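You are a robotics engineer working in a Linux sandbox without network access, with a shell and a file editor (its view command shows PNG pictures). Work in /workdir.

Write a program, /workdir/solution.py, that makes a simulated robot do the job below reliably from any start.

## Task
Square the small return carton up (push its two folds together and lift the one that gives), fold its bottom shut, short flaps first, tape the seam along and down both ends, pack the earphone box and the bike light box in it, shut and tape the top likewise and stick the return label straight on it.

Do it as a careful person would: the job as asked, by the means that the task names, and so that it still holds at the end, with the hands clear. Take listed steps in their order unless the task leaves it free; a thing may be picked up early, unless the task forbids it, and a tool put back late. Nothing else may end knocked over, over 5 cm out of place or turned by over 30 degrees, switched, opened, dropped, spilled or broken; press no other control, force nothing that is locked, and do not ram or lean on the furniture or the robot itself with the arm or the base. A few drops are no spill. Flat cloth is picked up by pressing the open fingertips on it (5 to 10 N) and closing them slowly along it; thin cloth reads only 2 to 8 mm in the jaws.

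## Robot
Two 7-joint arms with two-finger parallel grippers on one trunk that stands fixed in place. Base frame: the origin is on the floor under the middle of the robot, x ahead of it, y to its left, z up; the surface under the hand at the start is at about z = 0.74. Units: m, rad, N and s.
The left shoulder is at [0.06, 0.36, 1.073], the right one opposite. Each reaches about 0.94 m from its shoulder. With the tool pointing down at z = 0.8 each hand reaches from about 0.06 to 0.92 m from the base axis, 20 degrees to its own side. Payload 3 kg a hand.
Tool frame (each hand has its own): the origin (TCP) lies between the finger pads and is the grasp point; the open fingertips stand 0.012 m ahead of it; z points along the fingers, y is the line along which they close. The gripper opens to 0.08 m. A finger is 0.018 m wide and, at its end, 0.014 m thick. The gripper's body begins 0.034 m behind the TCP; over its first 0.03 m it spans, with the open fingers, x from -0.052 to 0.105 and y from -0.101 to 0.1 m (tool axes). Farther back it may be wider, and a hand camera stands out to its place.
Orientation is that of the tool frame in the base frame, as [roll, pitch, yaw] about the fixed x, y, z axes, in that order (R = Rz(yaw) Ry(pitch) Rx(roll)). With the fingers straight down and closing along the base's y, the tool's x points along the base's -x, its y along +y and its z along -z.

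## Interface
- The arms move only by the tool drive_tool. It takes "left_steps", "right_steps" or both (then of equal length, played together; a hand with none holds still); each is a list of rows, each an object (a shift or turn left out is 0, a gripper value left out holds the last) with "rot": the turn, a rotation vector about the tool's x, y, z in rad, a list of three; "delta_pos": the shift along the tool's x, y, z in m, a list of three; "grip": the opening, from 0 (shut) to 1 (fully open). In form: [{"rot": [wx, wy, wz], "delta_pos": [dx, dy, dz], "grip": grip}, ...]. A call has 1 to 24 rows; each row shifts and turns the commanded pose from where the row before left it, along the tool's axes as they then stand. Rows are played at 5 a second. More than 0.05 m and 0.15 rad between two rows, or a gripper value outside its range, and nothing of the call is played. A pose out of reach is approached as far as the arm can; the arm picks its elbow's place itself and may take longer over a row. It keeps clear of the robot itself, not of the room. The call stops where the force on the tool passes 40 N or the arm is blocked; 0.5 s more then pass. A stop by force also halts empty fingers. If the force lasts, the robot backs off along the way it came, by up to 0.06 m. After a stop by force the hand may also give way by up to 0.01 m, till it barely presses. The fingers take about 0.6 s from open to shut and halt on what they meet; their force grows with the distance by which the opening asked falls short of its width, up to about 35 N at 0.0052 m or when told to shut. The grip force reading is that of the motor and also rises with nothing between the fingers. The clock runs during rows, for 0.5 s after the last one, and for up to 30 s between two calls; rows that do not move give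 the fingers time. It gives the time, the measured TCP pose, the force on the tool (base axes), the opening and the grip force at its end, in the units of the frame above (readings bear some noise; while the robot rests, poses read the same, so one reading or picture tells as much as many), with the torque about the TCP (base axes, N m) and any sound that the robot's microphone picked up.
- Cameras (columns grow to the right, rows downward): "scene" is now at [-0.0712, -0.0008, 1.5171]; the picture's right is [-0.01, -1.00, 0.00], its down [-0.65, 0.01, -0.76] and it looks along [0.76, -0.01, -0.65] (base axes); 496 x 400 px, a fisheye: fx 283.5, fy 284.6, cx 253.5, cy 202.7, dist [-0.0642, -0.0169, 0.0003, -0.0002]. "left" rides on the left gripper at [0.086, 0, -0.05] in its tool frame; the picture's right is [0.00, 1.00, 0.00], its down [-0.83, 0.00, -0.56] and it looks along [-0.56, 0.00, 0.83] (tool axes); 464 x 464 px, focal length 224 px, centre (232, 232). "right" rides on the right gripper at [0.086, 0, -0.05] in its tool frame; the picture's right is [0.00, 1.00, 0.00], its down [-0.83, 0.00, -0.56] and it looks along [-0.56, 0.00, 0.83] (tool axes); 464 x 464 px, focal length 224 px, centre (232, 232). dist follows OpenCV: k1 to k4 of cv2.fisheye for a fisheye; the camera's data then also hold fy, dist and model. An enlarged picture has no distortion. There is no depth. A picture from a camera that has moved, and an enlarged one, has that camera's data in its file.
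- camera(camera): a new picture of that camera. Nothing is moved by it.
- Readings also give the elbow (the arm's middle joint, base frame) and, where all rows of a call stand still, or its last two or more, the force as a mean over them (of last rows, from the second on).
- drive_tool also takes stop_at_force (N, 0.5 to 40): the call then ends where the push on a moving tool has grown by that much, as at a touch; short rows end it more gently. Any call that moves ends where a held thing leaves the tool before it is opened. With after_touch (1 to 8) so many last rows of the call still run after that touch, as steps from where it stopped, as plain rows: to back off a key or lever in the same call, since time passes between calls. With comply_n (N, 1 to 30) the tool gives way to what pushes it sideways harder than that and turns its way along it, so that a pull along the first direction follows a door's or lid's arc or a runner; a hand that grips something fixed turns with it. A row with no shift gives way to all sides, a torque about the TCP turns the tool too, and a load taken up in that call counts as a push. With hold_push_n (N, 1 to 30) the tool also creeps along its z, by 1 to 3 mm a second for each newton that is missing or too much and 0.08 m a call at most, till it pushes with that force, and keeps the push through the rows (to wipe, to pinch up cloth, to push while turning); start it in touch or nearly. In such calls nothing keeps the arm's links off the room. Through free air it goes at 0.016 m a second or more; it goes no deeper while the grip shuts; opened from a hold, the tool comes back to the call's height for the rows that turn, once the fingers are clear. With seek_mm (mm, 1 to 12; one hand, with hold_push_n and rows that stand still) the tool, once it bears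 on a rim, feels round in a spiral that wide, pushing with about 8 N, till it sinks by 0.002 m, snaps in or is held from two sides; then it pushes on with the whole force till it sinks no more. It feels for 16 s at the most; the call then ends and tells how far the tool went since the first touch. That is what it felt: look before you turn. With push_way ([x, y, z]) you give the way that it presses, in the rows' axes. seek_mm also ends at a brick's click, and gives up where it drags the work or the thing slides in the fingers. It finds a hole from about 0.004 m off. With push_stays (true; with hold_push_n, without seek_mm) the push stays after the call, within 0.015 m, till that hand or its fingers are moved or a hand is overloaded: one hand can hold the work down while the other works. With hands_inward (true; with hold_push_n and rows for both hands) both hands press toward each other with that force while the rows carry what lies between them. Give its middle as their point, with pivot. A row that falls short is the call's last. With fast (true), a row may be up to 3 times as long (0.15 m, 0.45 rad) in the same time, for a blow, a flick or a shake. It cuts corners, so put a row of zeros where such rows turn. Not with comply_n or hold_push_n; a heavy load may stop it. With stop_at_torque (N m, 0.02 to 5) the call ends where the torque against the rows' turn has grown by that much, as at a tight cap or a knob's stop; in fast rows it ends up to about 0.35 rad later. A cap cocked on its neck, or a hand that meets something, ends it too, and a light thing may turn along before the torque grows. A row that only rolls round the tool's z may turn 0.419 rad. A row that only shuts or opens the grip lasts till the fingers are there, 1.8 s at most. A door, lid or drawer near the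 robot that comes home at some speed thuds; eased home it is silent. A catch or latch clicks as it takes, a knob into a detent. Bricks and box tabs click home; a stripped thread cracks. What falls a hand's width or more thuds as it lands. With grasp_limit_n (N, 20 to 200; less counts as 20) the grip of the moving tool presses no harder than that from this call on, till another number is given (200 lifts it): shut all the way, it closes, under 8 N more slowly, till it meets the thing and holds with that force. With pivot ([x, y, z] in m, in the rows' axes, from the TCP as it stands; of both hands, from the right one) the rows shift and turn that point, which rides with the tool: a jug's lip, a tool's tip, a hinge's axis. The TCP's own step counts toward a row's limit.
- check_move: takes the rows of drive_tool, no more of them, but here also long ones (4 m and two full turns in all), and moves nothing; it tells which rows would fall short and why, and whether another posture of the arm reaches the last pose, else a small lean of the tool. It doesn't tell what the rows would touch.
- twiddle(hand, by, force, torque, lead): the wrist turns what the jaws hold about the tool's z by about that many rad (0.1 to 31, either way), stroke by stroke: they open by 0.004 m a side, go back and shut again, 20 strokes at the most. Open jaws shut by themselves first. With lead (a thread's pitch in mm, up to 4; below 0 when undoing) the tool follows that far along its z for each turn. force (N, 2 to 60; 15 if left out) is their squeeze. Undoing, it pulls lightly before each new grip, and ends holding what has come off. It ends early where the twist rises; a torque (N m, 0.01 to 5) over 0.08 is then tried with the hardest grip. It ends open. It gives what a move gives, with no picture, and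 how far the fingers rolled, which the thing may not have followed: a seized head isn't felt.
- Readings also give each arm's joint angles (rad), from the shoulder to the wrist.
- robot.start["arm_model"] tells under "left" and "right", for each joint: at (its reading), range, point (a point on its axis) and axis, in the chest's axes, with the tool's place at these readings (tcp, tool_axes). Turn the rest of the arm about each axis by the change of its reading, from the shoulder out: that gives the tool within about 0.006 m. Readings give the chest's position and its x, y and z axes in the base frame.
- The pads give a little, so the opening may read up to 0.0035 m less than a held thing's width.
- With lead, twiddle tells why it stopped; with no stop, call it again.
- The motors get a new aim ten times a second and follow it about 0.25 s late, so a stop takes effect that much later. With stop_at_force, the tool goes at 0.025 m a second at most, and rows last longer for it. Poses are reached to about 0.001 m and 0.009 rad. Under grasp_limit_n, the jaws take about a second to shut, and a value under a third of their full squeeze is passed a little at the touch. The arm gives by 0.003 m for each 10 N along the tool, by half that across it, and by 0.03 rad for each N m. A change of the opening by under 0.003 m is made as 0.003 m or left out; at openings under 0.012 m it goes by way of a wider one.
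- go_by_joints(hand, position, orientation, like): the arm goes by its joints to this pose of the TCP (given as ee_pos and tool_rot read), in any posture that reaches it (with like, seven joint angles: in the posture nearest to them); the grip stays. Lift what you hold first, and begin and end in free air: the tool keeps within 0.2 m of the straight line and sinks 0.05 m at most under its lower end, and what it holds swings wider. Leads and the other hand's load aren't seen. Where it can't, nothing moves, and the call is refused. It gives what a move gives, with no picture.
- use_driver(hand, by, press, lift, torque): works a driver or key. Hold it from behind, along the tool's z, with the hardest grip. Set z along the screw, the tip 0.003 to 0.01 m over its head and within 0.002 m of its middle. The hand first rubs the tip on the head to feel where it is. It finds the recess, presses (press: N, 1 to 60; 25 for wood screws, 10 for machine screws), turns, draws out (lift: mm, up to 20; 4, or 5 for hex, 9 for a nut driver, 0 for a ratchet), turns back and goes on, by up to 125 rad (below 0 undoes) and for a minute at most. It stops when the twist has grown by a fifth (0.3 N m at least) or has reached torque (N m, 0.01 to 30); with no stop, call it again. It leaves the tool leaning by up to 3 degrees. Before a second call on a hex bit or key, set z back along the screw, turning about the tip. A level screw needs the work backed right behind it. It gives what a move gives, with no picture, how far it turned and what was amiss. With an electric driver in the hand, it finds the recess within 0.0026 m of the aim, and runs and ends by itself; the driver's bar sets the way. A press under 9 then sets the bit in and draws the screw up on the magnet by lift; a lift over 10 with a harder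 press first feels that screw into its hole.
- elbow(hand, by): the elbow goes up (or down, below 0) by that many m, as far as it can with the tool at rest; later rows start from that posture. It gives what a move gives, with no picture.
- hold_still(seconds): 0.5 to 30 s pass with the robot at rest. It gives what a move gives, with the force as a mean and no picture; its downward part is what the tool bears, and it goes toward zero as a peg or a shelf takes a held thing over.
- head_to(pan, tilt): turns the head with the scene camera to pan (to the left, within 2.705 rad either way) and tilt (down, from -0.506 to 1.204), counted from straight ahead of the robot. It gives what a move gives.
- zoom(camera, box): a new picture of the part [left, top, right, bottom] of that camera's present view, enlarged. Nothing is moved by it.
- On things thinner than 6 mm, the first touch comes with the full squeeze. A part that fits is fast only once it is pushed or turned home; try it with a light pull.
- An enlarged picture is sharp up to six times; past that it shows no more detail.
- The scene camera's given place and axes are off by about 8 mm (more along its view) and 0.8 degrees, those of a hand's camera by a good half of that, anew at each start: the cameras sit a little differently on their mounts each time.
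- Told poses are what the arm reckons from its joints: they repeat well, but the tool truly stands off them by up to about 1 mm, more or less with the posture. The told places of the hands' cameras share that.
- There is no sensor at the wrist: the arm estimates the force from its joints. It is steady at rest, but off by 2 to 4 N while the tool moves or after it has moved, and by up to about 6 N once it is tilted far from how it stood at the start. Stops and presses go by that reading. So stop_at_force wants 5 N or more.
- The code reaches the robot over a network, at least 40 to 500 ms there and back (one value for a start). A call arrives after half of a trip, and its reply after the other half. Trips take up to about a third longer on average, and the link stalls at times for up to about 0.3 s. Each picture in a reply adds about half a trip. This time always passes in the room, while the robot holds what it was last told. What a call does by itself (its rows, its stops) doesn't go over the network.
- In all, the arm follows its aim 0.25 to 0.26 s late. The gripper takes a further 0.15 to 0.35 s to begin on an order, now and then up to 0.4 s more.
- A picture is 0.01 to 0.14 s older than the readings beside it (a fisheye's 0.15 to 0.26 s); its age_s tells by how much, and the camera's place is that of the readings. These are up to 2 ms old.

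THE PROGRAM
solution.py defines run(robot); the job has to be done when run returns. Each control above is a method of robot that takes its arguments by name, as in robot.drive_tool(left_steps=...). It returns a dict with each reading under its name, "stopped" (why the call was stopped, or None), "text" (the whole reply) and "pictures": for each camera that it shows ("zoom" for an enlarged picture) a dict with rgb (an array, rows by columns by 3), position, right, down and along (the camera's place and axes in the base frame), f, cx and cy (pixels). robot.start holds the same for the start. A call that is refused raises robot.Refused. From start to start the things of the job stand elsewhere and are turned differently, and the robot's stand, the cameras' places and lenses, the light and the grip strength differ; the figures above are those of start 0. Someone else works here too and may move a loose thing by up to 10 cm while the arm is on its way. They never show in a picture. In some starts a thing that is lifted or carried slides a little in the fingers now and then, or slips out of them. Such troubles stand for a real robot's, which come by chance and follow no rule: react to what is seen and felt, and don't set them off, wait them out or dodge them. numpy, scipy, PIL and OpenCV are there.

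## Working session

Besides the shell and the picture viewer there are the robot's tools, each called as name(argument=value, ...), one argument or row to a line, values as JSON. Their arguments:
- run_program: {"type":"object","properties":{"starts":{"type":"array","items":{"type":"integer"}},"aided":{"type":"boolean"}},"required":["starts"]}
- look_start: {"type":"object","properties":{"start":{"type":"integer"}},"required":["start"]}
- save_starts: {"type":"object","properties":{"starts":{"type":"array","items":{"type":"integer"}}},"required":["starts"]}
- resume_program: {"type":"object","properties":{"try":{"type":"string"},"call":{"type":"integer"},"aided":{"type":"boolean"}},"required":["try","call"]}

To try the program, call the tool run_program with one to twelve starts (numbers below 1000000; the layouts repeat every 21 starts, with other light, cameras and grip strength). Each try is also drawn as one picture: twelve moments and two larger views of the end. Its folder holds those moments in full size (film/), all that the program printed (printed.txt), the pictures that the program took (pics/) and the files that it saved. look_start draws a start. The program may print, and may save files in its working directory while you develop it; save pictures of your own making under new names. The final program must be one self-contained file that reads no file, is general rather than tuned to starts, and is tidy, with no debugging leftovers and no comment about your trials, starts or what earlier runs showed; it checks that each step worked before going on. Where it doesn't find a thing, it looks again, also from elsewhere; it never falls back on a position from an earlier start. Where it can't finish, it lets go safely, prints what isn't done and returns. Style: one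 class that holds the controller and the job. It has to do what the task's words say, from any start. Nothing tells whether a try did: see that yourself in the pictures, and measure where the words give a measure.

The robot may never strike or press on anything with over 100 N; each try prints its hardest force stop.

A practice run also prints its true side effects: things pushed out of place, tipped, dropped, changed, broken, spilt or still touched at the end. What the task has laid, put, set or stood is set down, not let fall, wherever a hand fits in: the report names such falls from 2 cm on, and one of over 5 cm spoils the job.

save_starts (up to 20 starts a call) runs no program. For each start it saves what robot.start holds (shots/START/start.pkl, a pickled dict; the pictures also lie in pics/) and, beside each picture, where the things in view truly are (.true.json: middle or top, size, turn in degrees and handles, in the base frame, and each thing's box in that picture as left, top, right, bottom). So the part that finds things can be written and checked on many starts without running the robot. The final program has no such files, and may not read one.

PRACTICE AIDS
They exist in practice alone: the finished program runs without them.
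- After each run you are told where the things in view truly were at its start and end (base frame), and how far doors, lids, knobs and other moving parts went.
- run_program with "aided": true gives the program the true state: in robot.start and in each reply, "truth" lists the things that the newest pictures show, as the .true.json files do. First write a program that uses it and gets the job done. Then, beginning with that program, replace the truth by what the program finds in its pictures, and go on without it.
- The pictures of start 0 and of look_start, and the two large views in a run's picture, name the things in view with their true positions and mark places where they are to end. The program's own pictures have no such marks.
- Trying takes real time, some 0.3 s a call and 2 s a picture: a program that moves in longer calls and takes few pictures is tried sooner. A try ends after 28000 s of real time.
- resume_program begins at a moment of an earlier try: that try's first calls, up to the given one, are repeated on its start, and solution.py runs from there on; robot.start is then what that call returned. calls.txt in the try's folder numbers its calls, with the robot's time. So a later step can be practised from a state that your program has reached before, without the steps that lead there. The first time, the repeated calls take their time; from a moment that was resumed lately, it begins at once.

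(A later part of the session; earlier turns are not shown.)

```bash
cd /workdir && sed -n 1230,1530p job.py; cat dev.py
```

```text
        """The right hand's pose with the roller at a point by the carton and the gun leaning toward its flat side."""
        return self.carton.point(vec(x, y, self.rim + z)) - self.gun_axes(GUN_LEAN) @ ROLLER, self.gun_axes(GUN_LEAN)

    def leave_carton(self):
        self.go('right', self.carrying(-0.04, -0.17, 0.03), step=0.03, turn=0.12)
        self.lay_gun_down()

    def break_off(self):
        """Lifts the gun clear in the middle of a strip and lays it down."""
        roller = self.carton.local(self.position('right') + self.axes('right') @ ROLLER)
        self.shift('right', up(self.rim + 0.1 - roller[2]), step=0.02, slack=1.0)
        self.leave_carton()

    def lay_strip(self):
        """Lays one strip: up the far end if the grip is strong enough to press there, along the seam and down the
        near end. A seam that is taped already only gets the last part."""
        whole = 'seam' not in self.taped
        if whole:
            self.go('left', self.at(-0.04, 0, 0.08, down(180), 0.08))
            self.go('left', self.at(-0.04, 0, 0.05, down(180)), self.at(-0.04, 0, TIP - 0.005, down(180)), step=0.008)
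        else:
            self.go('left', self.at(-0.02, 0.19, 0.14, down(180), 0.08))
            self.steady_carton()
        self.take_gun()
        first = HALF_L - 0.007 if whole else -0.02
        far_end = whole and 'far end' not in self.taped and self.now['right_finger_force'] > 28
        start = (HALF_L + 0.04, -TAIL, 6) if far_end else (first, 0.03, -8)
        self.carried.set_down = self.break_off
        self.go('right', self.carrying(HALF_L + 0.06, -0.17, start[1]), self.roller(*start), step=0.03, turn=0.12, rest=3)
        self.idle_load = self.load()
        depth = 0.001
        if whole:
            far_end = far_end and self.tape_far_end(first)
            depth = self.tape_along([(first, 0), (0.08, -4), (0.055, -8)], depth)
            if far_end:
                self.taped.add('far end')
            self.shift('left', up(0.03), step=0.01)
            self.go('left', self.at(-0.04, 0.17, 0.06, down(180)), step=0.03)
            self.steady_carton()
        stops = np.linspace(min(first, 0.055), -HALF_L + 0.004, 6 if whole else 3)
        depth = self.tape_along([(x, np.interp(x, [-0.05, 0.055], [6, -8])) for x in stops], depth)
        self.taped.add('seam')
        self.tape_near_end(depth)
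        self.leave_carton()

    def seam_shows_tape(self):
        """Whether the latest pictures show tape along the seam, at the height that it has in the present stance."""
        seam = self.carton.point(block(np.linspace(-0.1, 0.1, 11), span(0.012), (self.rim + CARD,)))
        return max(share_like(picture, 'tape', seam) for picture in self.pictures) > 0.7

    def tape_seam(self):
        self.taped = set()
        if self.stance == 'bottom up':
            self.attempt(self.give_gun_room)
        for _ in range(8):
            if {'seam', 'near end'} <= self.taped:
                self.turn_round()
            self.bring_to_work_place()
            self.attempt(self.lay_strip)
            gun_in_place = self.tidy_gun()
            self.find_carton((self.stance, SHUT), (self.stance, FOLDED))
            if not self.seam_shows_tape():
                self.taped.discard('seam')
            self.flaps = SHUT if 'seam' in self.taped else self.flaps
            self.report('taped %s' % sorted(self.taped))
            if len(self.taped) == 3:
                return
            if not gun_in_place:
                raise Trouble('the tape gun cannot be brought back to its place')
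        raise Trouble('the tape does not hold')

    # ---------------------------------------------------------------- turning over and packing

    def flip(self):
        """Clamps the long walls between the fingertips of both hands and turns the carton end over end."""
        start, goal = self.carton, self.work_place()
        low, high, squeeze = TABLE + FLAP + WALL / 2, 0.925, -0.005

        def clamp(place, turn, middle, gap):
            slope = np.interp(turn, [0, 60, 120, 180], [12, 0, 0, -12])
            poses = {}
            for hand in HANDS:
                axes = down(90 * SIDE[hand], slope - 90)
                tip = vec(0, SIDE[hand] * (HALF_W + CARD + gap + 0.009 * abs(sin(slope))), -0.016)
                poses[hand] = place.pose(up(middle) + ry(turn) @ (tip - TIP * axes[:, 2]), ry(turn) @ axes, 0.08)
            return poses

        self.both({hand: self.at(0, 0.2 * SIDE[hand], 0.12, down(90 * SIDE[hand], -25), 0.08) for hand in HANDS})
        self.both(clamp(start, 0, low + 0.13, 0.05), clamp(start, 0, low, 0.012))
        self.both(clamp(start, 0, low, squeeze), step=0.003, rest=2)
        self.report('clamped')
        if (self.lag('left') - self.lag('right')) @ start.axes[:, 1] < 0.005:
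            raise Trouble('the carton is not between the hands')
        self.both(clamp(start, 0, low + 0.015, squeeze), clamp(goal, 0, high, squeeze), step=0.012, rest=2)
        for turns in (range(5, 91, 5), range(95, 181, 5)):
            self.both(*[clamp(goal, turn, high, squeeze) for turn in turns], rest=2)
        low = TABLE + CARD + WALL / 2
        self.both(clamp(goal, 180, low + 0.015, squeeze), step=0.015)
        self.both(clamp(goal, 180, low, squeeze), step=0.004, rest=2)
        self.report('set down')
        self.carton = goal
        self.both(clamp(goal, 180, low, 0.015), step=0.005)
        self.both(clamp(goal, 180, low + 0.04, 0.03), clamp(goal, 180, 1.04, 0.1))
        for hand in HANDS:
            self.jump(hand, self.parked(hand), HOME[hand])

    def turn_upright(self):
        for _ in range(3):
            self.bring_to_work_place(0.02, 6)
            self.attempt(self.flip)
            self.find_carton()
            if not self.seam_shows_tape():
                self.stance, self.flaps = 'upright', OPEN
                self.find_carton()
                return
        raise Trouble('the carton cannot be turned upright')

    def spread_long_flaps(self):
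        """Bends both long flaps outward so that a hand fits into the carton."""
        def hands(angle, gap=0.0, lift=0.0):
            poses = {}
            for hand in HANDS:
                axes = down(90 * SIDE[hand], -25)
                edge = vec(0, SIDE[hand] * (HALF_W + 0.058 * sin(angle) - gap), 0.058 * cos(angle) + lift)
                poses[hand] = self.at(*(edge - axes @ vec(0.009, 0, TIP)), axes, 0.05)
            return poses

        self.both(hands(0, 0.018, 0.08))
        self.both(hands(0, 0.018), step=0.02)
        self.both(*[hands(angle, np.interp(angle, [0, 25], [0.008, 0])) for angle in range(0, 56, 5)], rest=2)
        self.wait(6)
        self.both(hands(15, 0.01), step=0.01)
        self.both(hands(15, 0.01, 0.08))

    def in_carton(self, height):
        """The left hand's pose over the middle of the carton, leaning so that its camera clears the rim."""
        return self.at(0, 0.001, height, down(90, PACKING_TILT))

    def put_box_in(self, name):
        """Takes a box and sets it down in the middle of the carton, on what lies there."""
        reach, height = self.take_box(name, PACKING_TILT)
        x, y, _ = self.aim['left'][0]
        self.go('left', (vec(0.32 + x / 2, y, 0.98), down(90, PACKING_TILT)), self.in_carton(0.14), step=0.03)
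        self.go('left', self.in_carton(0.05), step=0.02, rest=2)
        self.go('left', self.in_carton(TABLE + CARD + sum(self.packed.values()) + reach + 0.005 - self.rim), step=0.008, rest=2)
        self.report('inside')
        self.carried = None
        self.grip('left', 0.075)
        self.go('left', self.in_carton(0.13), step=0.015)
        self.packed[name] = height

    def is_inside(self, name):
        self.go('left', self.in_carton(0.13), rest=2)
        floor = self.carton.point(block(np.arange(-0.1, 0.1, 0.005), np.arange(-0.07, 0.07, 0.005), (TABLE + 0.05,)))
        share = share_like(self.picture('left'), name, floor, 0.3)
        self.report('packed %s %.3f' % (name, share))
        return share > 0.035

    def pack(self):
        self.bring_to_work_place(0.03, 7)
        self.bend_flaps(self.spread_long_flaps, SPREAD, SPREAD)
        for name in BOXES:
            for _ in range(6):
                self.set_aside(name, 0.25)
                self.attempt(self.put_box_in, name)
                inside = self.is_inside(name)
                self.find_carton()
                if inside:
                    self.packed.setdefault(name, BOXES[name][2])
                    break
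                self.packed.pop(name, None)
            else:
                raise Trouble('the %s cannot be packed' % name)

    # ---------------------------------------------------------------- the label

    @staticmethod
    def scooping(label, x, z, opening):
        """The right hand leaning over a label, with the edge of its lower fingertip at a point along and above it."""
        axes = down(270) @ rx(90 - LABEL_PITCH)
        return label.pose(vec(x, 0, z) - axes @ vec(0, opening / 2, TIP), axes, opening)

    def holding_tab(self, label, angle, opening, lift=0.0):
        """The grip on the raised tab while the rest of the label stands on its far end at an angle."""
        body = 2 * LABEL_HALF[0] - LABEL_TAB
        return self.scooping(label, LABEL_HALF[0] - body * cos(angle) - 0.01 * cos(LABEL_PITCH),
                             body * sin(angle) + 0.01 * sin(LABEL_PITCH) + lift, opening)

    def take_label(self):
        """Raises the tab that overhangs the feeder with one finger, pinches it and peels the label off."""
        wide = 0.06

        def hover(label):
            outward = bearing('right', label.x - 0.14, label.y)
            wrist = np.clip((label.yaw - outward) / 12, -1.2, 1.2)
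            self.grip('right', wide)
            self.jump('right', self.scooping(label, -0.09, 0.06, wide),
                      [np.radians(outward), 0.5, 0.0, 2.1, wrist, 0.2, -1.57 - 1.4 * wrist])
            self.wait(0.5)

        def raising(angle, opening, back=0.0):
            edge = vec(LABEL_TAB - LABEL_HALF[0] - 0.028 * cos(angle) - back, 0.028 * sin(angle))
            return self.scooping(label, *(edge + 0.019 * vec(cos(LABEL_PITCH), -sin(LABEL_PITCH))), opening)

        label = self.approach('label', hover)
        self.go('right', self.scooping(label, -0.064, 0.005, wide), raising(-10, wide, 0.009), step=0.01)
        self.go('right', raising(-10, wide), step=0.004, rest=1)
        self.go('right', *[raising(angle, wide) for angle in range(-5, LABEL_PITCH + 1, 5)], rest=1)
        self.go('right', *[raising(LABEL_PITCH, width) for width in np.linspace(wide, 0, 16)], rest=4, grasp_limit_n=200)
        self.report('label pinched')
        self.go('right', *[self.scooping(label, x, z, 0) for x, z in ((-0.035, 0.025), (-0.05, 0.06), (-0.08, 0.16))], step=0.01)
        self.report('label peeled')

    def label_place(self):
        return frame(*self.carton.point(vec(0, HALF_W / 2, 0))[:2], self.carton.yaw, self.rim + CARD)

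    def stick_label(self):
        """Lays the label on the front flap, far end first; the left hand pins it while the right lets go."""
        def pin(y, z):
            return self.steadying(0.042, y, z, 54)

        self.take_label()
        place = self.label_place()
        self.jump('right', self.holding_tab(place, LABEL_PITCH + 5, 0, 0.06), [0.7, 0.5, 0.0, 1.9, -0.9, 0.55, 0.1])
        self.report('label over')
        self.go('right', self.holding_tab(place, LABEL_PITCH + 5, 0, 0.01), step=0.02)
        self.go('right', *[self.holding_tab(place, angle, 0) for angle in range(LABEL_PITCH + 5, -1, -5)], step=0.005, rest=2)
        self.report('label laid')
        self.go('left', pin(0.17, 0.1), pin(0.12, 0.015))
        self.go('left', pin(0.063, 0.012), pin(0.063, -0.007), step=0.006, rest=2)
        self.report('label pinned')
        self.go('right', *[self.holding_tab(place, 0, width) for width in (0.012, 0.02)], rest=3)
        self.shift('right', place.axes @ vec(-0.035, 0, 0.003), step=0.004, rest=2)
        self.report('label left')
        self.shift('right', place.axes @ vec(-0.035, -0.03, 0.08), step=0.015)
        self.jump('right', self.parked('right'), HOME['right'])
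        self.go('left', pin(0.07, 0.04), step=0.01)
        self.report('label free')

    def press_label(self, label):
        """Presses the label on with the fingertips, from its far end to its tab."""
        for x in (0.035, 0.005, -0.025, -0.04):
            self.go('left', label.pose(vec(x, 0, 0.035), down(180), 0.025))
            self.go('left', label.pose(vec(x, 0, TIP - 0.005), down(180)), step=0.006, rest=4)
            self.report('label pressed')
            self.go('left', label.pose(vec(x, 0, 0.035), down(180)), step=0.01)

    def see_label_on_carton(self):
        """The label's place on the front flap in the latest pictures, or None."""
        place = self.label_place()
        shape = slab_shape(*LABEL_HALF, self.rim + CARD + 0.001)
        views = [(picture, likeness(picture, 'label'), shape) for picture in self.pictures]
        values, quality = fit(views, (place.x, place.y, place.yaw), (0.01, 0.01, 6), (0.02, 0.012, 0.008, 0.005, 0.004), 0.008)
        self.report('label seen %s %.1f %.2f' % (np.round(place.local(vec(*values[:2], 0))[:2] * 1000, 1), values[2] - place.yaw, quality))
        return frame(*values, place.origin[2]) if quality > 0.4 else None

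    def label_carton(self):
        if not self.front_is_left:
            self.turn_round()
        for _ in range(3):
            self.bring_to_work_place(0.02, 7)
            self.search('label')
            self.attempt(self.stick_label)
            self.find_carton()
            label = self.see_label_on_carton()
            if label and self.attempt(self.press_label, label):
                self.find_carton()
                label = self.see_label_on_carton()
                if label and close(label, self.label_place(), 0.02, 8):
                    self.park(*HANDS)
                    return
                raise Trouble('the label does not sit straight')
        raise Trouble('the label cannot be stuck on')

    # ---------------------------------------------------------------- the job

    def report(self, what):
        pass

    def steps(self):
        return [('find the things', self.survey), ('clear the work area', self.clear_work_area),
                ('square the carton', self.square_up), ('stand it bottom up', self.stand_bottom_up),
                ('fold the bottom', self.fold_shut), ('tape the bottom', self.tape_seam),
                ('turn it upright', self.turn_upright), ('pack the boxes', self.pack),
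                ('fold the top', self.fold_shut), ('tape the top', self.tape_seam), ('stick the label on', self.label_carton)]

    def run(self):
        steps = self.steps()
        for done, (_, step) in enumerate(steps):
            try:
                step()
            except self.mishaps as mishap:
                self.let_go()
                print('Stopped:', mishap)
                print('Not done:', ', '.join(name for name, _ in steps[done:]))
                return
        print('The carton is packed, taped and labelled.')


def run(robot):
    Job(robot).run()


import pickle, traceback, time
from PIL import Image
np.set_printoptions(precision=4, suppress=True, linewidth=200)
FIRST, LAST = 'survey', 'label'
STATE = None
NAMES = ['survey', 'clear', 'square', 'stand', 'fold1', 'tape1', 'turn', 'pack', 'fold2', 'tape2', 'label']


def short_name(t):
    return t['name'].replace('small return carton ', '').replace('small return ', '')


class Spy:
    def __init__(self, robot, dev): self._r, self._d, self.start, self.Refused = robot, dev, robot.start, robot.Refused
    def __getattr__(self, name):
        f = getattr(self._r, name)
        def call(**kw):
            d = self._d
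            try: r = f(**kw)
            except self.Refused as e:
                d.log('   !! refused', name, str(e)[:200]); raise
            d.calls += 1
            for t in r.get('truth') or []: d.truth[short_name(t)] = dict(t, call=d.calls)
            print('###', d.calls, name, {k: (v if not k.endswith('steps') else len(v)) for k, v in kw.items()}, '\n', r['text'][:1500], file=d.text, flush=True)
            if 'right_elbow' in r: d.elbow = min(d.elbow, (r['right_elbow'][1], d.calls))
            for l in r['text'].split('\n'):
                if 'reach' in l or 'stopped' in l or 'thud' in l or 'left the' in l: d.log('   !!', d.calls, l[:260])
            return r
        return call


class Dev(Job):
    def __init__(self, robot):
        self.calls, self.truth, self.elbow, self.out = 0, {}, (0, 0), open('log.txt', 'w'); self.text = open('text.txt', 'w')
        self.kept = []
        super().__init__(Spy(robot, self))
        for t in robot.start.get('truth') or []: self.truth[short_name(t)] = dict(t, call=0)
    def log(self, *a): print(*a, file=self.out, flush=True)
    def fresh(self, back): return {k: t for k, t in self.truth.items() if t['call'] > self.calls - back}
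    def picture(self, hand):
        p = super().picture(hand)
        self.kept.append(dict({k: v for k, v in vars(p).items() if k != 'rgb'}, call=self.calls, hand=hand, carton=(self.carton.x, self.carton.y, self.carton.yaw), stance=self.stance, flaps=self.flaps, truth=self.fresh(1)))
        Image.fromarray(p.rgb.astype(np.uint8)).save(f'k{self.calls:04d}.png')
        pickle.dump(self.kept, open('kept.pkl', 'wb'))
        return p
    def attempt(self, action, *args):
        self.log(f"  > {action.__name__} {args if args and not hasattr(args[0], 'yaw') else ''} #{self.calls}")
        def wrapped(*a):
            try: action(*a)
            except self.mishaps as m:
                self.log('   !! MISHAP', m, [f.name for f in traceback.extract_tb(m.__traceback__)][1:]); raise
        return super().attempt(wrapped, *args)
    def true_carton(self, T):
        c = self.carton; rows = []; yaws = []
        for k, t in T.items():
            if k.endswith('flap'):
                p = c.local(np.array(t['pivot']))[:2]
                N = [vec(0, .075), vec(0, -.075)] if k.split()[0] in ('front', 'back') else [vec(.11, 0), vec(-.11, 0)]
                n = min(N, key=lambda n: np.linalg.norm(n - p)); rows.append((n, p))
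                yaws.append((k.split()[0] in ('front', 'back'), wrap(np.degrees(np.arctan2(t['axis'][1], t['axis'][0])) - c.yaw, 90)))
        if not rows: return ''
        th = np.mean([y for l, y in yaws if l] or [y for l, y in yaws]); R = rz(th)[:2, :2]
        return f"d{(np.mean([p - R @ n for n, p in rows], 0) * 1000).round(1)} {th:.1f}"
    def report(self, what):
        s = f"[{self.now['clock']:.0f} #{self.calls}] {what}:"
        word = what.split()[0]
        if word == 'see':
            kind = ' '.join(what.split()[1:-3]); name = {'tape gun': 'red tape gun', 'label': 'return label'}.get(kind, kind)
            if kind in self.things:
                e = self.things[kind]; s += f" ({e.x:.3f} {e.y:.3f} {e.yaw:.1f})"; t = self.fresh(1).get(name)
                if t: s += f" d{((vec(*t['centre'][:2]) - e.origin[:2]) * 1000).round(1)} {wrap(t['yaw'] - e.yaw, 90):.1f} tilt {t.get('tilt')} z {t['centre'][2]}"
        elif word == 'found':
            T = self.fresh(2); c = self.carton
            s += f" ({c.x:.3f} {c.y:.3f} {c.yaw:.1f}) | " + ' '.join(f"{k[0]}{k.split()[1][0]}={t['now']:g}" for k, t in sorted(T.items()) if 'now' in t and abs(t['now']) > 2.5 and k not in ('back wall', 'right wall'))
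            if self.stance in ('bottom up', 'upright'): s += ' | ' + self.true_carton(T)
            elif 'back wall' in T: t = T['back wall']; s += f" | back wall {t['centre']} {np.degrees(np.arctan2(-t['axis'][1], -t['axis'][0])):.1f}"
            if self.stance == 'upright': s += ' ' + str([(np.round(c.local(np.array(T[k]['centre'])), 3).tolist(), T[k]['yaw'], T[k]['tilt']) for k in BOXES if k in T and abs(T[k]['centre'][1] - c.y) < .15])
        elif word in ('match', 'pads', 'mounts', 'taped', 'packed') or what.startswith('gun slide'):
            pass
        elif what.startswith('label seen'):
            t = self.fresh(2).get('return label')
            if t: s += f" true {(self.label_place().local(np.array(t['centre'])) * 1000).round(1)} {wrap(t['yaw'] - self.carton.yaw, 90):.1f} tilt {t['tilt']} {t.get('foot_top_z')}"
        else:
            A = self.carton.axes
            for h in HANDS:
                if not self.is_parked(h): s += f" {h[0]} e{(self.lag(h) @ A * 1000).round(1)} F{(self.force(h) @ A).round(0)} w{self.opening(h) * 1000:.1f}"
            if 'gripped' in what: s += f" grip {self.now['right_finger_force']} {self.now['left_finger_force']}"
            if word == 'label' and what != 'label pressed':
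                self.snap(what.replace(' ', '_'), 'scene', [170, 120, 370, 280]); t = self.fresh(1).get('return label')
                if t: s += f" true {(self.label_place().local(np.array(t['centre'])) * 1000).round(1)} {wrap(t['yaw'] - self.carton.yaw, 90):.1f} tilt {t['tilt']} {t.get('foot_top_z')}"
        self.log(s)
    def snap(self, name, cam='right', box=None):
        r = self.robot.zoom(camera=cam, box=box) if box else self.robot.camera(camera=cam)
        p = list(r['pictures'].values())[0]
        Image.fromarray(np.asarray(p['rgb'], np.uint8)).save(f'v{self.calls:04d}_{name}.png')
    def end_views(self):
        self.park(*HANDS)
        for hand in HANDS:
            for side, slant, dist in ((self.carton.yaw + 180 - 35 * SIDE[hand], 55, .33), (self.carton.yaw + 50 * SIDE[hand], 50, .3)):
                cam = self.carton.point(up(self.rim - 0.03)) + dist * rz(side) @ vec(sin(slant), 0, cos(slant))
                A = down(side, 32 - slant)
                try:
                    self.go(hand, (self.aim[hand][0] * vec(1, 1, 0) + up(1.12),), (cam - A @ CAMERA, A), rest=2, slack=1.0); self.snap('end', hand)
                except self.mishaps as m: self.log('end view', m)
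            self.park(hand)
    def run(self):
        f = lambda p: p and (float(p.x), float(p.y), float(p.yaw), float(p.origin[2]))
        plain = ('stance', 'flaps', 'front_is_left', 'gun_line', 'packed', 'taped', 'calls')
        if FIRST != 'survey':
            st = pickle.loads(STATE)
            for k in plain: setattr(self, k, st.get(k, 1))
            self.carton, self.gun_home = frame(*st['carton']), st['gun_home'] and frame(*st['gun_home'])
            self.things = {n: frame(*v) for n, v in st['things'].items()}
            self.aim = {h: (np.array(p), np.array(R)) for h, (p, R) in st['aim'].items()}
            self.mounts = {h: (np.array(p), np.array(R)) for h, (p, R) in st['mounts'].items()}
            self.wait(0.5)
        for n, (_, step) in list(zip(NAMES, self.steps()))[NAMES.index(FIRST):NAMES.index(LAST) + 1]:
            self.log('=====', n, 'call', self.calls, 'clock', self.now['clock']); self.elbow = (0, 0)
            try: step()
            except Exception as e:
                self.log(traceback.format_exc()[-900:]); print('FAILED in', n, repr(e)[:200]); self.report('failed'); self.let_go(); return
            self.wait(0.5)
            self.log('elbow', self.elbow)
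            st = dict({k: getattr(self, k) for k in plain}, carton=f(self.carton), gun_home=f(self.gun_home), things={k: f(v) for k, v in self.things.items()},
                      aim={h: (p.tolist(), R.tolist()) for h, (p, R) in self.aim.items()}, mounts={h: (p.tolist(), R.tolist()) for h, (p, R) in self.mounts.items()})
            pickle.dump(st, open(f'after_{n}.pkl', 'wb'))
        if LAST == 'label': self.end_views()
        self.log('END', self.now['clock'], time.process_time()); print('DONE up to', LAST)


def run(robot):
    Dev(robot).run()
```

```bash
cd /workdir && cat tmp/elb.py; cat lg.sh; cat tmp/dry.py; ls runs | tail -20; for d in runs/065_start*; do echo $d; grep -h "^elbow\|=====" $d/log.txt | paste - - | awk '{print "   ",$2,$8,$9}' | tr '\n' ' '; echo; done
```

```text
import sys,re
run=sys.argv[1]; a,b=int(sys.argv[2]),int(sys.argv[3]); hand=sys.argv[4] if len(sys.argv)>4 else 'right'
t=open(f'/workdir/runs/{run}/text.txt').read().split('### ')[1:]
for s in t:
    n=int(s.split()[0])
    if a<=n<=b:
        g=lambda k:(re.search(hand+'_'+k+r': (\[.*?\])',s) or [0,''])[1]
        if g('ee_pos'): print(n,s.split()[1],'p',g('ee_pos'),'r',g('tool_rot'),'q',g('joint angles'),'e',g('elbow'))
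#!/bin/bash
# lg.sh RUN_DIR FROM_STEP
sed -n "/= $2/,\$p" runs/$1/log.txt | grep -v "^  File\|^    [a-z~]\|^     \|not listed\|^Traceback\|^$" | sed -E 's/ +/ /g; s/\[ /[/g; s/ \]/]/g; s/\. / /g; s/\.\]/]/g; s/array//g' | cut -c1-${3:-200}
# dry run of the open-loop moves: wrist distance per action
import sys; sys.path.insert(0,'/workdir')
import job, traceback
from job import *
def dmin(hand,p,A):
    s=vec(.06,.36*SIDE[hand],1.073); c=p-.21*A[:,2]; d=s-c; a=d@A[:,2]; r=np.linalg.norm(d-a*A[:,2])
    return np.hypot(a,r-.088)
class Dry(Job):
    def __init__(s,gl):
        s.aim={h:s.parked(h) for h in HANDS}; s.gun_line=gl; s.worst={}; s.stance,s.flaps='flat',OPEN; s.gun_slide=np.zeros(2); s.packed={}; s.taped=set(); s.heard=''
        s.now={'right_finger_force':40}; s.w=CARD; s.things={}; s.carried=SimpleNamespace()
    def rec(s,h,p,A):
        f=[x for x in traceback.extract_stack() if x.filename.endswith('job.py') and x.name not in('go','both','shift','move')]
        k=(f[0].name,h); d=dmin(h,p,A)
        if d>s.worst.get(k,(0,))[0]: s.worst[k]=(d,f[-1].lineno,np.round(p,3))
    def move(s,left=None,right=None,step=.04,turn=.14,**k):
        paths={h:w if isinstance(w,list) else [w] for h,w in zip(HANDS,(left,right)) if w is not None}
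        rows,aims=s.plan(paths,step,turn)
        for h in paths:
            for p,A in aims[h]: s.rec(h,p,A)
            s.aim[h]=aims[h][-1]
    def jump(s,h,pose,like): s.rec(h,*pose[:2]); s.aim[h]=pose[:2]
    def grip(s,*a,**k): pass
    def wait(s,t): pass
    def raise_elbow(s): pass
    def lag(s,h): return vec(0,.005*SIDE[h],.008)
    def opening(s,h): return s.w
    def load(s): return np.zeros(4)
    def roll(s,stops,inward,push,depth,tries):
        for st in stops: s.go('right',s.roller(*st))
        return depth
    def take_gun(s): pass
    def lay_gun_down(s): pass
    def take_label(s): pass
for gl,dx,dy in ((-.129,0,0),(-.129,.02,.01),(-.26,0,0),(-.26,.03,0),(-.347,.03,-.01)):
    j=Dry(gl)
    def do(f,stance,flaps,place=None,*a):
        w=place or j.work_place(); j.carton=frame(w.x+dx,w.y+dy,w.yaw); j.stance,j.flaps=stance,flaps; j.aim={h:j.parked(h) for h in HANDS}; j.taped=set()
        try: f(*a)
        except Trouble as e: print('T',e)
    do(j.push_folds_together,'flat',OPEN,j.squaring_place()); do(j.lift_tube,'lying',OPEN,frame(.655,.11,0))
    for st,fl in (('bottom up',OPEN),('upright',SPREAD)):
        do(j.tow,st,fl); do(j.fold_short_flaps,st,fl); do(j.fold_long_flaps,st,fl); do(j.lay_strip,st,FOLDED); do(j.push_round,st,SHUT,None,92)
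    do(j.flip,'bottom up',SHUT); do(j.spread_long_flaps,'upright',OPEN); do(j.stick_label,'upright',SHUT)
    print(gl,dx,dy)
    for k,v in j.worst.items():
        if v[0]>.69: print('   ',k,'%.3f'%v[0],*v[1:])
063_start16
063_start2
063_start4
063_start8
064_start1
064_start15
064_start7
064_start8
065_start1
065_start10
065_start13
065_start16
065_start19
065_start2
065_start3
065_start4
065_start5
065_start6
065_start7
065_start8
runs/065_start1
    survey (-0.386, 1)     clear (-0.3748, 24)     square (-0.381, 76)     stand (-0.4101, 91)     fold1 (-0.381, 110)     tape1   
runs/065_start10
    survey (-0.381, 6)     clear (-0.3791, 24)     square (-0.3851, 107)     stand (-0.4108, 123)     fold1 (-0.3848, 141)     tape1 (-0.4398, 272)     turn (-0.3821, 298)     pack (-0.3829, 315)     fold2 (-0.3859, 377)     tape2 (-0.442, 448)     label (-0.4021, 502) 
runs/065_start13
    survey (-0.3811, 13)     clear (-0.38, 24)     square (-0.3771, 64)     stand (-0.411, 98)     fold1 (-0.388, 116)     tape1 (-0.4162, 236)     turn (-0.3829, 263)     pack (-0.3818, 280)     fold2 (-0.3871, 342)     tape2 (-0.4301, 445)     label (-0.386, 488) 
runs/065_start16
    survey (-0.387, 13)     clear (-0.387, 24)     square (-0.4071, 98)     stand (-0.4101, 115)     fold1 (-0.387, 133)     tape1 (-0.4599, 206)     turn (-0.383, 297)     pack (-0.382, 309)     fold2 (-0.3829, 371)     tape2 (-0.466, 434)     label   
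runs/065_start19
    survey (-0.38, 6)     clear (-0.3789, 29)     square (-0.3861, 94)     stand (-0.4111, 110)     fold1 (-0.389, 128)     tape1 (-0.4331, 201)     turn (-0.3841, 288)     pack (-0.3831, 345)     fold2 (-0.3881, 390)     tape2 (-0.4388, 453)     label (-0.387, 536) 
runs/065_start2
    survey (-0.378, 15)     clear (-0.378, 23)     square (-0.39, 85)     stand (-0.411, 101)     fold1 (-0.3881, 119)     tape1 (-0.41, 194)     turn (-0.3831, 225)     pack (-0.3822, 237)     fold2 (-0.3829, 299)     tape2 (-0.432, 370)     label (-0.403, 395) 
runs/065_start3
    survey (-0.3799, 6)     clear (-0.378, 29)     square (-0.3862, 95)     stand (-0.4111, 110)     fold1 (-0.3871, 128)     tape1 (-0.415, 213)     turn (-0.3808, 308)     pack (-0.3829, 342)     fold2 (-0.3841, 410)     tape2   
runs/065_start4
    survey (-0.3852, 1)     clear (-0.3751, 32)     square (-0.383, 83)     stand (-0.4068, 98)     fold1   
runs/065_start5
    survey (-0.392, 1)     clear (-0.3841, 23)     square (-0.3841, 62)     stand (-0.4109, 105)     fold1 (-0.3861, 123)     tape1 (-0.4211, 201)     turn (-0.382, 232)     pack (-0.379, 244)     fold2 (-0.378, 306)     tape2 (-0.4231, 378)     label (-0.3842, 421) 
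runs/065_start6
    survey (-0.3819, 13)     clear (-0.3819, 24)     square (-0.3932, 82)     stand (-0.4109, 98)     fold1 (-0.3859, 116)     tape1 (-0.4931, 252)     turn (-0.3829, 284)     pack (-0.3831, 296)     fold2 (-0.387, 358)     tape2 (-0.4248, 421)     label (-0.4402, 504) 
runs/065_start7
    survey (-0.384, 1)     clear (-0.3817, 23)     square (-0.4089, 113)     stand   
runs/065_start8
    survey (-0.3809, 13)     clear (-0.3809, 24)     square (-0.3961, 85)     stand (-0.4129, 100)     fold1 (-0.389, 118)     tape1 (-0.4259, 193)     turn (-0.382, 224)     pack (-0.382, 236)     fold2 (-0.3829, 298)     tape2 (-0.447, 368)     label (-0.3841, 411) 
```

```bash
cd /workdir && ./lg.sh runs/065_start1 tape1 220 | tail -40
```

```text
sed: can't read runs/runs/065_start1/log.txt: No such file or directory
```

```bash
cd /workdir && ./lg.sh 065_start1 tape1 220 | tail -22; python3 tmp/elb.py 065_start1 190 215 | cut -c1-230; python3 tmp/elb.py 065_start6 236 256 | cut -c1-230;  python3 tmp/elb.py 065_start6 490 510 | cut -c1-230
```

```text
[365 #169] roll [-0.074 0.014 6] 0.0013 10.2 heard: rip: l e[1.6 -0.5 5.8] F[-2 2 16] w80.0 r e[0.1 -0.5 2] F[1 -3 7] w22.0
[368 #170] roll [-0.106 0.014 6] 0.0007 6.8 heard: rip: l e[1.6 -0.5 5.8] F[-2 2 16] w80.0 r e[0.4 -1.1 1.2] F[0 -3 4] w22.0
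[390 #175] press 0.0010 5.7: l e[2.3 -0.4 5.5] F[1 2 15] w80.0 r e[-2.2 -1.7 -1.2] F[-8 -2 -2] w22.0
[392 #176] roll [-0.124 -0.033 104] 0.0010 4.1 heard: rip: l e[2.3 -0.4 5.5] F[2 1 15] w80.0 r e[-2 -2.1 -0.7] F[-6 -2 0] w22.0
[395 #177] roll [-0.124 -0.056 104] 0.0016 2.8 heard: rip: l e[2.3 -0.4 5.5] F[2 1 15] w80.0 r e[-2.7 -2.6 -1.3] F[-5 -1 1] w22.0
[402 #179] away heard: snap: l e[2.4 -0.1 5.4] F[1 2 15] w80.0 r e[-0.6 -2.9 -1] F[-2 -2 -3] w22.0
 !! 180 stopped in row 4 (right hand): the arm was blocked (forearm on something outside); the commanded pose is now the measured one
 !! MISHAP stopped in row 4 (right hand): the arm was blocked (forearm on something outside); the commanded pose is now the measured one ['lay_strip', 'leave_carton', 'go', 'move']
 !! 181 stopped in row 4 (right hand): the arm was blocked (forearm on something outside); the commanded pose is now the measured one
 !! 185 heard: thud, thud
 !! 186 stopped in row 2 (right hand): the arm was blocked (forearm on something outside); the commanded pose is now the measured one
 !! 188 stopped in row 2 (right hand): the arm was blocked (forearm on something outside); the commanded pose is now the measured one
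 > search ('tape gun',) #188
 !! 189 stopped in row 3 (right hand): the arm was blocked (forearm on something outside); the commanded pose is now the measured one
 !! MISHAP stopped in row 3 (right hand): the arm was blocked (forearm on something outside); the commanded pose is now the measured one ['search', 'park', 'move']
 !! 191 stopped in row 2 (right hand): the arm was blocked (forearm on something outside); the commanded pose is now the measured one
 !! 193 stopped in row 2 (right hand): the arm was blocked (forearm on something outside); the commanded pose is now the measured one
 !! 194 stopped in row 3 (right hand): the arm was blocked (forearm on something outside); the commanded pose is now the measured one
RuntimeError: stopped in row 3 (right hand): the arm was blocked (forearm on something outside); the commanded pose is now the measured one
[429 #194] failed: l e[0 -0.2 -0.1] F[1 0 1] w80.0 r e[0 0 0] F[-2 -1 3] w80.0
 !! 199 stopped in row 2 (right hand): the arm was blocked (forearm on something outside); the commanded pose is now the measured one
 !! 201 stopped in row 2 (right hand): the arm was blocked (forearm on something outside); the commanded pose is now the measured one
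190 drive_tool p [0.4337, 0.0539, 1.173] r [2.019, -1.204, 2.625] q [-1.344, 0.508, 2.168, 2.384, 1.763, 0.464, 0.466] e [0.1521, -0.4549, 1.3722]
191 drive_tool p [0.4288, 0.0486, 1.1695] r [2.044, -1.195, 2.606] q [-1.419, 0.49, 2.227, 2.41, 1.761, 0.489, 0.478] e [0.14, -0.4529, 1.375]
192 drive_tool p [0.4287, 0.0486, 1.1696] r [2.042, -1.195, 2.607] q [-1.419, 0.492, 2.227, 2.41, 1.761, 0.489, 0.478] e [0.1409, -0.4541, 1.375]
193 drive_tool p [0.4278, 0.0432, 1.1699] r [2.042, -1.195, 2.607] q [-1.492, 0.476, 2.279, 2.426, 1.759, 0.52, 0.494] e [0.13, -0.452, 1.3778]
194 drive_tool p [0.428, 0.0351, 1.1679] r [2.1, -1.154, 2.587] q [-1.569, 0.464, 2.328, 2.438, 1.656, 0.553, 0.559] e [0.12, -0.4509, 1.3812]
195 drive_tool p [0.4277, 0.0354, 1.1681] r [2.098, -1.153, 2.588] q [-1.569, 0.464, 2.328, 2.438, 1.656, 0.553, 0.559] e [0.12, -0.4509, 1.3812]
196 drive_tool p [0.4276, 0.0353, 1.1681] r [2.1, -1.153, 2.588] q [-1.569, 0.464, 2.328, 2.44, 1.656, 0.553, 0.559] e [0.12, -0.4509, 1.3812]
197 go_by_joints p [0.4277, 0.0354, 1.168] r [2.1, -1.153, 2.588] q [-1.569, 0.464, 2.328, 2.44, 1.656, 0.553, 0.559] e [0.12, -0.4509, 1.3812]
198 drive_tool p [0.4277, 0.0353, 1.1681] r [2.1, -1.153, 2.588] q [-1.569, 0.464, 2.328, 2.44, 1.656, 0.553, 0.559] e [0.12, -0.4509, 1.3812]
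199 drive_tool p [0.4276, 0.0293, 1.1684] r [2.108, -1.15, 2.58] q [-1.644, 0.454, 2.382, 2.452, 1.649, 0.581, 0.576] e [0.1099, -0.4492, 1.383]
200 drive_tool p [0.4275, 0.0295, 1.1685] r [2.109, -1.15, 2.581] q [-1.642, 0.456, 2.382, 2.452, 1.648, 0.583, 0.576] e [0.1109, -0.4491, 1.3829]
201 drive_tool p [0.4261, 0.0234, 1.1685] r [2.113, -1.146, 2.578] q [-1.765, 0.435, 2.475, 2.468, 1.651, 0.634, 0.592] e [0.096, -0.4419, 1.3869]
236 drive_tool p [0.6739, -0.0024, 1.127] r [-1.749, -1.431, -0.175] q [-0.003, 0.286, 0.41, 1.939, 1.977, 0.916, 0.902] e [0.222, -0.328, 1.3551]
237 drive_tool p [0.6428, 0.0094, 1.1218] r [2.147, -1.536, 2.204] q [0.014, 0.223, 0.424, 2.033, 2.063, 0.915, 0.675] e [0.203, -0.3241, 1.3641]
238 drive_tool p [0.5903, 0.0293, 1.1233] r [1.745, -1.466, 2.604] q [0.045, 0.11, 0.457, 2.164, 2.175, 0.908, 0.546] e [0.167, -0.3189, 1.3789]
239 drive_tool p [0.5507, 0.0447, 1.123] r [1.754, -1.471, 2.597] q [0.075, 0.033, 0.487, 2.251, 2.262, 0.899, 0.513] e [0.1399, -0.3151, 1.3862]
240 drive_tool p [0.4641, 0.0768, 1.1131] r [1.606, -1.047, 2.74] q [0.15, -0.11, 0.567, 2.416, 2.491, 0.878, -0.012] e [0.087, -0.3109, 1.395]
241 drive_tool p [0.387, 0.1063, 1.0593] r [1.587, -0.588, 2.754] q [0.201, -0.093, 0.686, 2.538, 2.756, 0.937, -0.689] e [0.0829, -0.302, 1.3941]
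242 drive_tool p [0.341, 0.1246, 0.9748] r [1.572, -0.117, 2.758] q [-0.192, 0.3, 1.131, 2.576, 2.85, 1.08, -1.593] e [0.1992, -0.311, 1.3641]
243 drive_tool p [0.332, 0.1286, 0.8908] r [1.562, 0.243, 2.758] q [0.07, 0.588, 0.813, 2.529, 2.756, 1.251, -2.129] e [0.278, -0.2852, 1.304]
244 drive_tool p [0.3377, 0.1267, 0.8906] r [1.562, 0.245, 2.756] q [0.049, 0.597, 0.82, 2.522, 2.742, 1.241, -2.133] e [0.281, -0.2889, 1.3029]
245 drive_tool p [0.3378, 0.1259, 0.891] r [1.562, 0.243, 2.756] q [0.047, 0.595, 0.82, 2.524, 2.74, 1.241, -2.131] e [0.281, -0.2889, 1.3029]
246 drive_tool p [0.3378, 0.1259, 0.891] r [1.562, 0.243, 2.756] q [0.047, 0.595, 0.82, 2.524, 2.74, 1.241, -2.131] e [0.281, -0.2889, 1.3029]
247 drive_tool p [0.3392, 0.126, 0.8911] r [1.562, 0.243, 2.758] q [0.047, 0.595, 0.819, 2.52, 2.735, 1.239, -2.128] e [0.281, -0.2889, 1.3029]
248 drive_tool p [0.3395, 0.1265, 0.8668] r [1.562, 0.246, 2.758] q [0.084, 0.675, 0.759, 2.492, 2.697, 1.271, -2.164] e [0.299, -0.2829, 1.2819]
249 drive_tool p [0.3395, 0.1262, 0.8442] r [1.562, 0.248, 2.759] q [0.115, 0.747, 0.71, 2.461, 2.663, 1.299, -2.19] e [0.313, -0.277, 1.2631]
250 drive_tool p [0.3682, 0.1144, 1.0009] r [1.581, -0.66, 2.754] q [-0.529, 0.459, 1.4, 2.532, 2.759, 0.922, -1.152] e [0.2331, -0.367, 1.35]
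251 drive_tool p [0.4248, 0.0926, 1.1444] r [1.637, -1.251, 2.709] q [-0.922, 0.717, 1.834, 2.321, 2.759, 0.403, -0.665] e [0.239, -0.4641, 1.325]
252 drive_tool p [0.5212, -0.0608, 1.1224] r [2.522, -1.117, 2.213] q [-1.405, 0.567, 1.892, 2.368, 1.026, 0.618, 0.927] e [0.1619, -0.4931, 1.3541]
253 drive_tool p [0.7602, -0.1946, 0.9696] r [2.519, -1.117, 2.216] q [-0.688, 0.969, 0.944, 1.573, 0.599, 0.949, 0.922] e [0.3249, -0.4908, 1.212]
255 drive_tool p [0.6695, -0.1823, 0.8865] r [2.745, -0.576, 2.763] q [-0.518, 0.836, 0.791, 1.665, 0.084, 1.103, 0.609] e [0.3259, -0.4449, 1.2419]
256 drive_tool p [0.6618, -0.2571, 0.7714] r [-3.141, 0.024, -2.997] q [-0.325, 0.747, 0.482, 1.941, -0.611, 0.576, 0.422] e [0.3271, -0.409, 1.255]
491 drive_tool p [0.5005, -0.3, 1.1594] r [3.14, 0.002, -3.141] q [0.307, -0.368, -0.15, 2.225, -0.056, 1.279, 0.182] e [0.0279, -0.3829, 1.3971]
492 go_by_joints p [0.5002, -0.3002, 1.1596] r [3.14, 0.002, -3.141] q [0.307, -0.37, -0.15, 2.225, -0.056, 1.279, 0.183] e [0.0271, -0.383, 1.3971]
493 drive_tool p [0.476, -0.0856, 1.0867] r [-3.142, 0.278, -2.587] q [0.534, -0.29, 0.049, 2.429, 0.009, 0.724, 0.021] e [0.0479, -0.3621, 1.3992]
496 hold_still p [0.476, -0.0857, 1.0868] r [-3.142, 0.278, -2.587] q [0.534, -0.29, 0.049, 2.429, 0.009, 0.724, 0.021] e [0.0479, -0.3621, 1.3992]
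497 drive_tool p [0.5002, -0.3006, 1.1599] r [3.133, -0.002, 3.14] q [0.274, -0.368, -0.126, 2.225, -0.038, 1.283, 0.171] e [0.027, -0.38, 1.397]
498 drive_tool p [0.5004, -0.3002, 1.1597] r [3.136, -0.002, -3.141] q [0.274, -0.367, -0.124, 2.224, -0.04, 1.283, 0.171] e [0.028, -0.3801, 1.3972]
500 drive_tool p [0.5004, -0.3002, 1.1597] r [3.136, -0.002, -3.141] q [0.274, -0.367, -0.124, 2.224, -0.04, 1.283, 0.171] e [0.028, -0.3801, 1.3972]
501 go_by_joints p [0.5731, -0.5158, 0.9002] r [-2.622, 0.002, -0.956] q [-0.504, 0.19, 0.182, 2.377, 1.005, 0.457, -3.409] e [0.1889, -0.4141, 1.368]
502 hold_still p [0.5731, -0.5157, 0.9001] r [-2.622, 0.002, -0.956] q [-0.504, 0.19, 0.182, 2.377, 1.005, 0.457, -3.409] e [0.1889, -0.4141, 1.368]
504 drive_tool p [0.6037, -0.4917, 0.8191] r [-2.622, 0.002, -0.956] q [-0.489, 0.45, 0.26, 2.244, 1.183, 0.309, -3.574] e [0.255, -0.4402, 1.323]
505 drive_tool p [0.6109, -0.4863, 0.8193] r [-2.622, 0.002, -0.956] q [-0.475, 0.461, 0.26, 2.229, 1.171, 0.302, -3.552] e [0.2578, -0.4379, 1.3211]
506 drive_tool p [0.6228, -0.4791, 0.848] r [-2.622, 0.002, -0.956] q [-0.438, 0.403, 0.236, 2.234, 1.084, 0.333, -3.428] e [0.247, -0.4259, 1.3319]
507 drive_tool p [0.6022, -0.4933, 0.8346] r [-2.616, 0.002, -0.957] q [-0.492, 0.407, 0.255, 2.265, 1.154, 0.33, -3.541] e [0.2451, -0.435, 1.3319]
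509 drive_tool p [0.5559, -0.5261, 0.9848] r [-2.62, 0.0, -0.957] q [-0.532, -0.031, 0.141, 2.419, 0.819, 0.621, -3.225] e [0.1282, -0.386, 1.3912]
```

```bash
cd /workdir && cat kin.py; python3 tmp/elb.py 065_start1 176 181 | cut -c1-230; python3 tmp/elb.py 065_start16 200 208 | cut -c1-230; python3 tmp/elb.py 065_start16 428 436 | cut -c1-230
```

```text
import numpy as np, pickle
from scipy.spatial.transform import Rotation as Rot
from scipy.optimize import least_squares
from base import *
S=pickle.load(open('/workdir/shots/0/start.pkl','rb'))
M={h:{k:np.array(v,float) for k,v in S['arm_model'][h].items()} for h in HANDS}
CH=V(0,0,1.073)
def rod(a,t):
    K=np.array([[0,-a[2],a[1]],[a[2],0,-a[0]],[-a[1],a[0],0]]); return np.eye(3)+np.sin(t)*K+(1-np.cos(t))*K@K
def fk(h,q,full=False):
    m=M[h]; R=np.eye(3); t=np.zeros(3); pts=[]; ax=[]
    for i in range(7):
        a=m['axis'][i]/np.linalg.norm(m['axis'][i]); p=m['point'][i]
        pts.append(R@p+t+CH); ax.append(R@a)
        Ri=rod(a,q[i]-m['at'][i]); t=t+R@(p-Ri@p); R=R@Ri
    p=R@m['tcp']+t+CH; Rt=R@m['tool_axes'].T
    return (p,Rt,np.array(pts),np.array(ax)) if full else (p,Rt)
def ik(h,p,R,q0,it=150,center=0.02):
    lo,hi=M[h]['range'][:,0],M[h]['range'][:,1]; q=np.array(q0,float)
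    for k in range(it):
        pc,Rc,pts,ax=fk(h,q,True)
        e=np.r_[p-pc,0.3*Rot.from_matrix(R@Rc.T).as_rotvec()]
        if np.linalg.norm(e)<2e-4 and k>5: break
        J=np.vstack([np.cross(ax,pc-pts).T,0.3*ax.T])
        Jp=J.T@np.linalg.inv(J@J.T+1e-4*np.eye(6))
        g=-(np.clip(0.35-(hi-q),0,None)-np.clip(0.35-(q-lo),0,None))
        dq=Jp@e+(np.eye(7)-Jp@J)@g*0.5
        dq*=min(1,0.25/max(1e-9,abs(dq).max()))
        q=np.clip(q+dq,lo,hi)
    pc,Rc=fk(h,q); err=np.linalg.norm(np.r_[p-pc,0.3*Rot.from_matrix(R@Rc.T).as_rotvec()])
    return q,err,min((hi-q).min(),(q-lo).min())
HOME={'left':V(0.04,-0.46,0,2.6,0,1.0,0.03),'right':V(0.13,-0.29,0,2.44,0,1.0,0.13)}
def reach(h,p,R,q0=None,n=8):
    q=HOME[h] if q0 is None else q0
    p0,R0=fk(h,q); rv=Rot.from_matrix(R0.T@R).as_rotvec()
    for s in np.linspace(0,1,n+1)[1:]:
        q,err,mg=ik(h,p0+(np.array(p)-p0)*s,R0@Rot.from_rotvec(rv*s).as_matrix(),q,it=40 if s<1 else 200)
    return q,err,mg
if __name__=='__main__':
    print(fk('right',[0.1,0.77,0,1.25,0.01,1.28,0.1],True)[:3])
    print(fk('right',[0,0,0,0,0,0,0],True))
    print(fk('left',[0,0,0,0,0,0,0],True))
176 drive_tool p [0.3125, 0.1271, 0.8656] r [1.574, 0.251, 2.972] q [0.103, 0.642, 0.728, 2.485, 2.478, 1.199, -2.056] e [0.2919, -0.281, 1.2891]
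177 drive_tool p [0.3123, 0.1266, 0.842] r [1.574, 0.249, 2.974] q [0.129, 0.719, 0.681, 2.454, 2.445, 1.218, -2.089] e [0.3071, -0.275, 1.2691]
178 drive_tool p [0.3438, 0.1202, 0.9987] r [1.553, -0.662, 2.978] q [-0.421, 0.312, 1.288, 2.546, 2.512, 1.004, -0.874] e [0.2008, -0.3359, 1.3669]
179 drive_tool p [0.4029, 0.108, 1.1433] r [1.47, -1.246, 3.044] q [-0.995, 0.527, 1.899, 2.374, 2.368, 0.574, -0.162] e [0.2002, -0.4319, 1.359]
180 drive_tool p [0.4444, 0.0659, 1.1341] r [1.929, -1.243, 2.677] q [-1.059, 0.595, 1.895, 2.349, 1.929, 0.417, 0.199] e [0.204, -0.457, 1.3491]
181 drive_tool p [0.4389, 0.0693, 1.1735] r [1.958, -1.241, 2.653] q [-1.145, 0.581, 2.03, 2.33, 1.855, 0.37, 0.349] e [0.1861, -0.4589, 1.3569]
200 drive_tool p [0.3369, 0.0803, 0.8893] r [1.573, 0.246, 2.859] q [0.068, 0.463, 0.696, 2.62, 2.566, 1.279, -1.976] e [0.2541, -0.2941, 1.3279]
201 drive_tool p [0.3369, 0.0806, 0.8657] r [1.57, 0.248, 2.859] q [0.093, 0.555, 0.646, 2.587, 2.529, 1.304, -2.028] e [0.2771, -0.2901, 1.3071]
202 drive_tool p [0.3368, 0.0802, 0.8425] r [1.571, 0.249, 2.861] q [0.115, 0.639, 0.6, 2.553, 2.494, 1.328, -2.07] e [0.296, -0.2861, 1.286]
203 drive_tool p [0.3682, 0.0715, 0.9994] r [1.582, -0.66, 2.852] q [-0.173, -0.003, 0.976, 2.663, 2.606, 1.141, -0.67] e [0.1162, -0.3001, 1.3892]
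204 drive_tool p [0.4266, 0.0562, 1.1433] r [1.612, -1.253, 2.826] q [-0.145, -0.384, 0.82, 2.543, 2.388, 1.044, 0.461] e [0.0029, -0.291, 1.387]
205 drive_tool p [0.5434, -0.088, 1.122] r [2.527, -1.117, 2.215] q [-0.414, -0.105, 0.627, 2.276, 1.44, 1.213, 0.75] e [0.1101, -0.329, 1.394]
206 drive_tool p [0.7627, -0.3065, 0.9699] r [2.522, -1.117, 2.22] q [-0.483, 0.799, 0.415, 1.443, 0.93, 1.335, 0.74] e [0.3231, -0.4599, 1.2391]
208 drive_tool p [0.6844, -0.2856, 0.8869] r [2.747, -0.593, 2.716] q [-0.298, 0.709, 0.318, 1.587, 0.408, 1.276, 0.332] e [0.3211, -0.413, 1.2619]
428 drive_tool p [0.3371, 0.1047, 0.8171] r [1.562, 0.25, 2.811] q [0.314, 0.707, 0.478, 2.478, 2.606, 1.408, -2.073] e [0.2961, -0.243, 1.266]
429 drive_tool p [0.3373, 0.1052, 0.7933] r [1.562, 0.253, 2.813] q [0.333, 0.785, 0.445, 2.436, 2.578, 1.435, -2.098] e [0.3089, -0.236, 1.244]
430 drive_tool p [0.3376, 0.1057, 0.7702] r [1.56, 0.255, 2.813] q [0.353, 0.859, 0.415, 2.391, 2.553, 1.457, -2.119] e [0.3189, -0.2289, 1.2223]
431 drive_tool p [0.3673, 0.0946, 0.9268] r [1.572, -0.658, 2.81] q [-0.024, 0.389, 0.817, 2.569, 2.634, 1.176, -1.016] e [0.2339, -0.3039, 1.3441]
432 drive_tool p [0.4239, 0.0743, 1.0711] r [1.564, -1.25, 2.82] q [-0.194, -0.147, 0.941, 2.545, 2.553, 1.037, 0.143] e [0.0749, -0.2951, 1.393]
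433 drive_tool p [0.5294, -0.0769, 1.0487] r [2.505, -1.117, 2.234] q [-0.407, 0.007, 0.681, 2.349, 1.506, 1.108, 0.574] e [0.142, -0.339, 1.388]
434 drive_tool p [0.7613, -0.3086, 0.9685] r [2.508, -1.12, 2.23] q [-0.513, 0.806, 0.45, 1.452, 0.913, 1.323, 0.738] e [0.321, -0.466, 1.2379]
436 drive_tool p [0.6823, -0.2863, 0.8839] r [2.736, -0.595, 2.719] q [-0.33, 0.712, 0.351, 1.6, 0.394, 1.26, 0.333] e [0.3202, -0.4188, 1.262]
```

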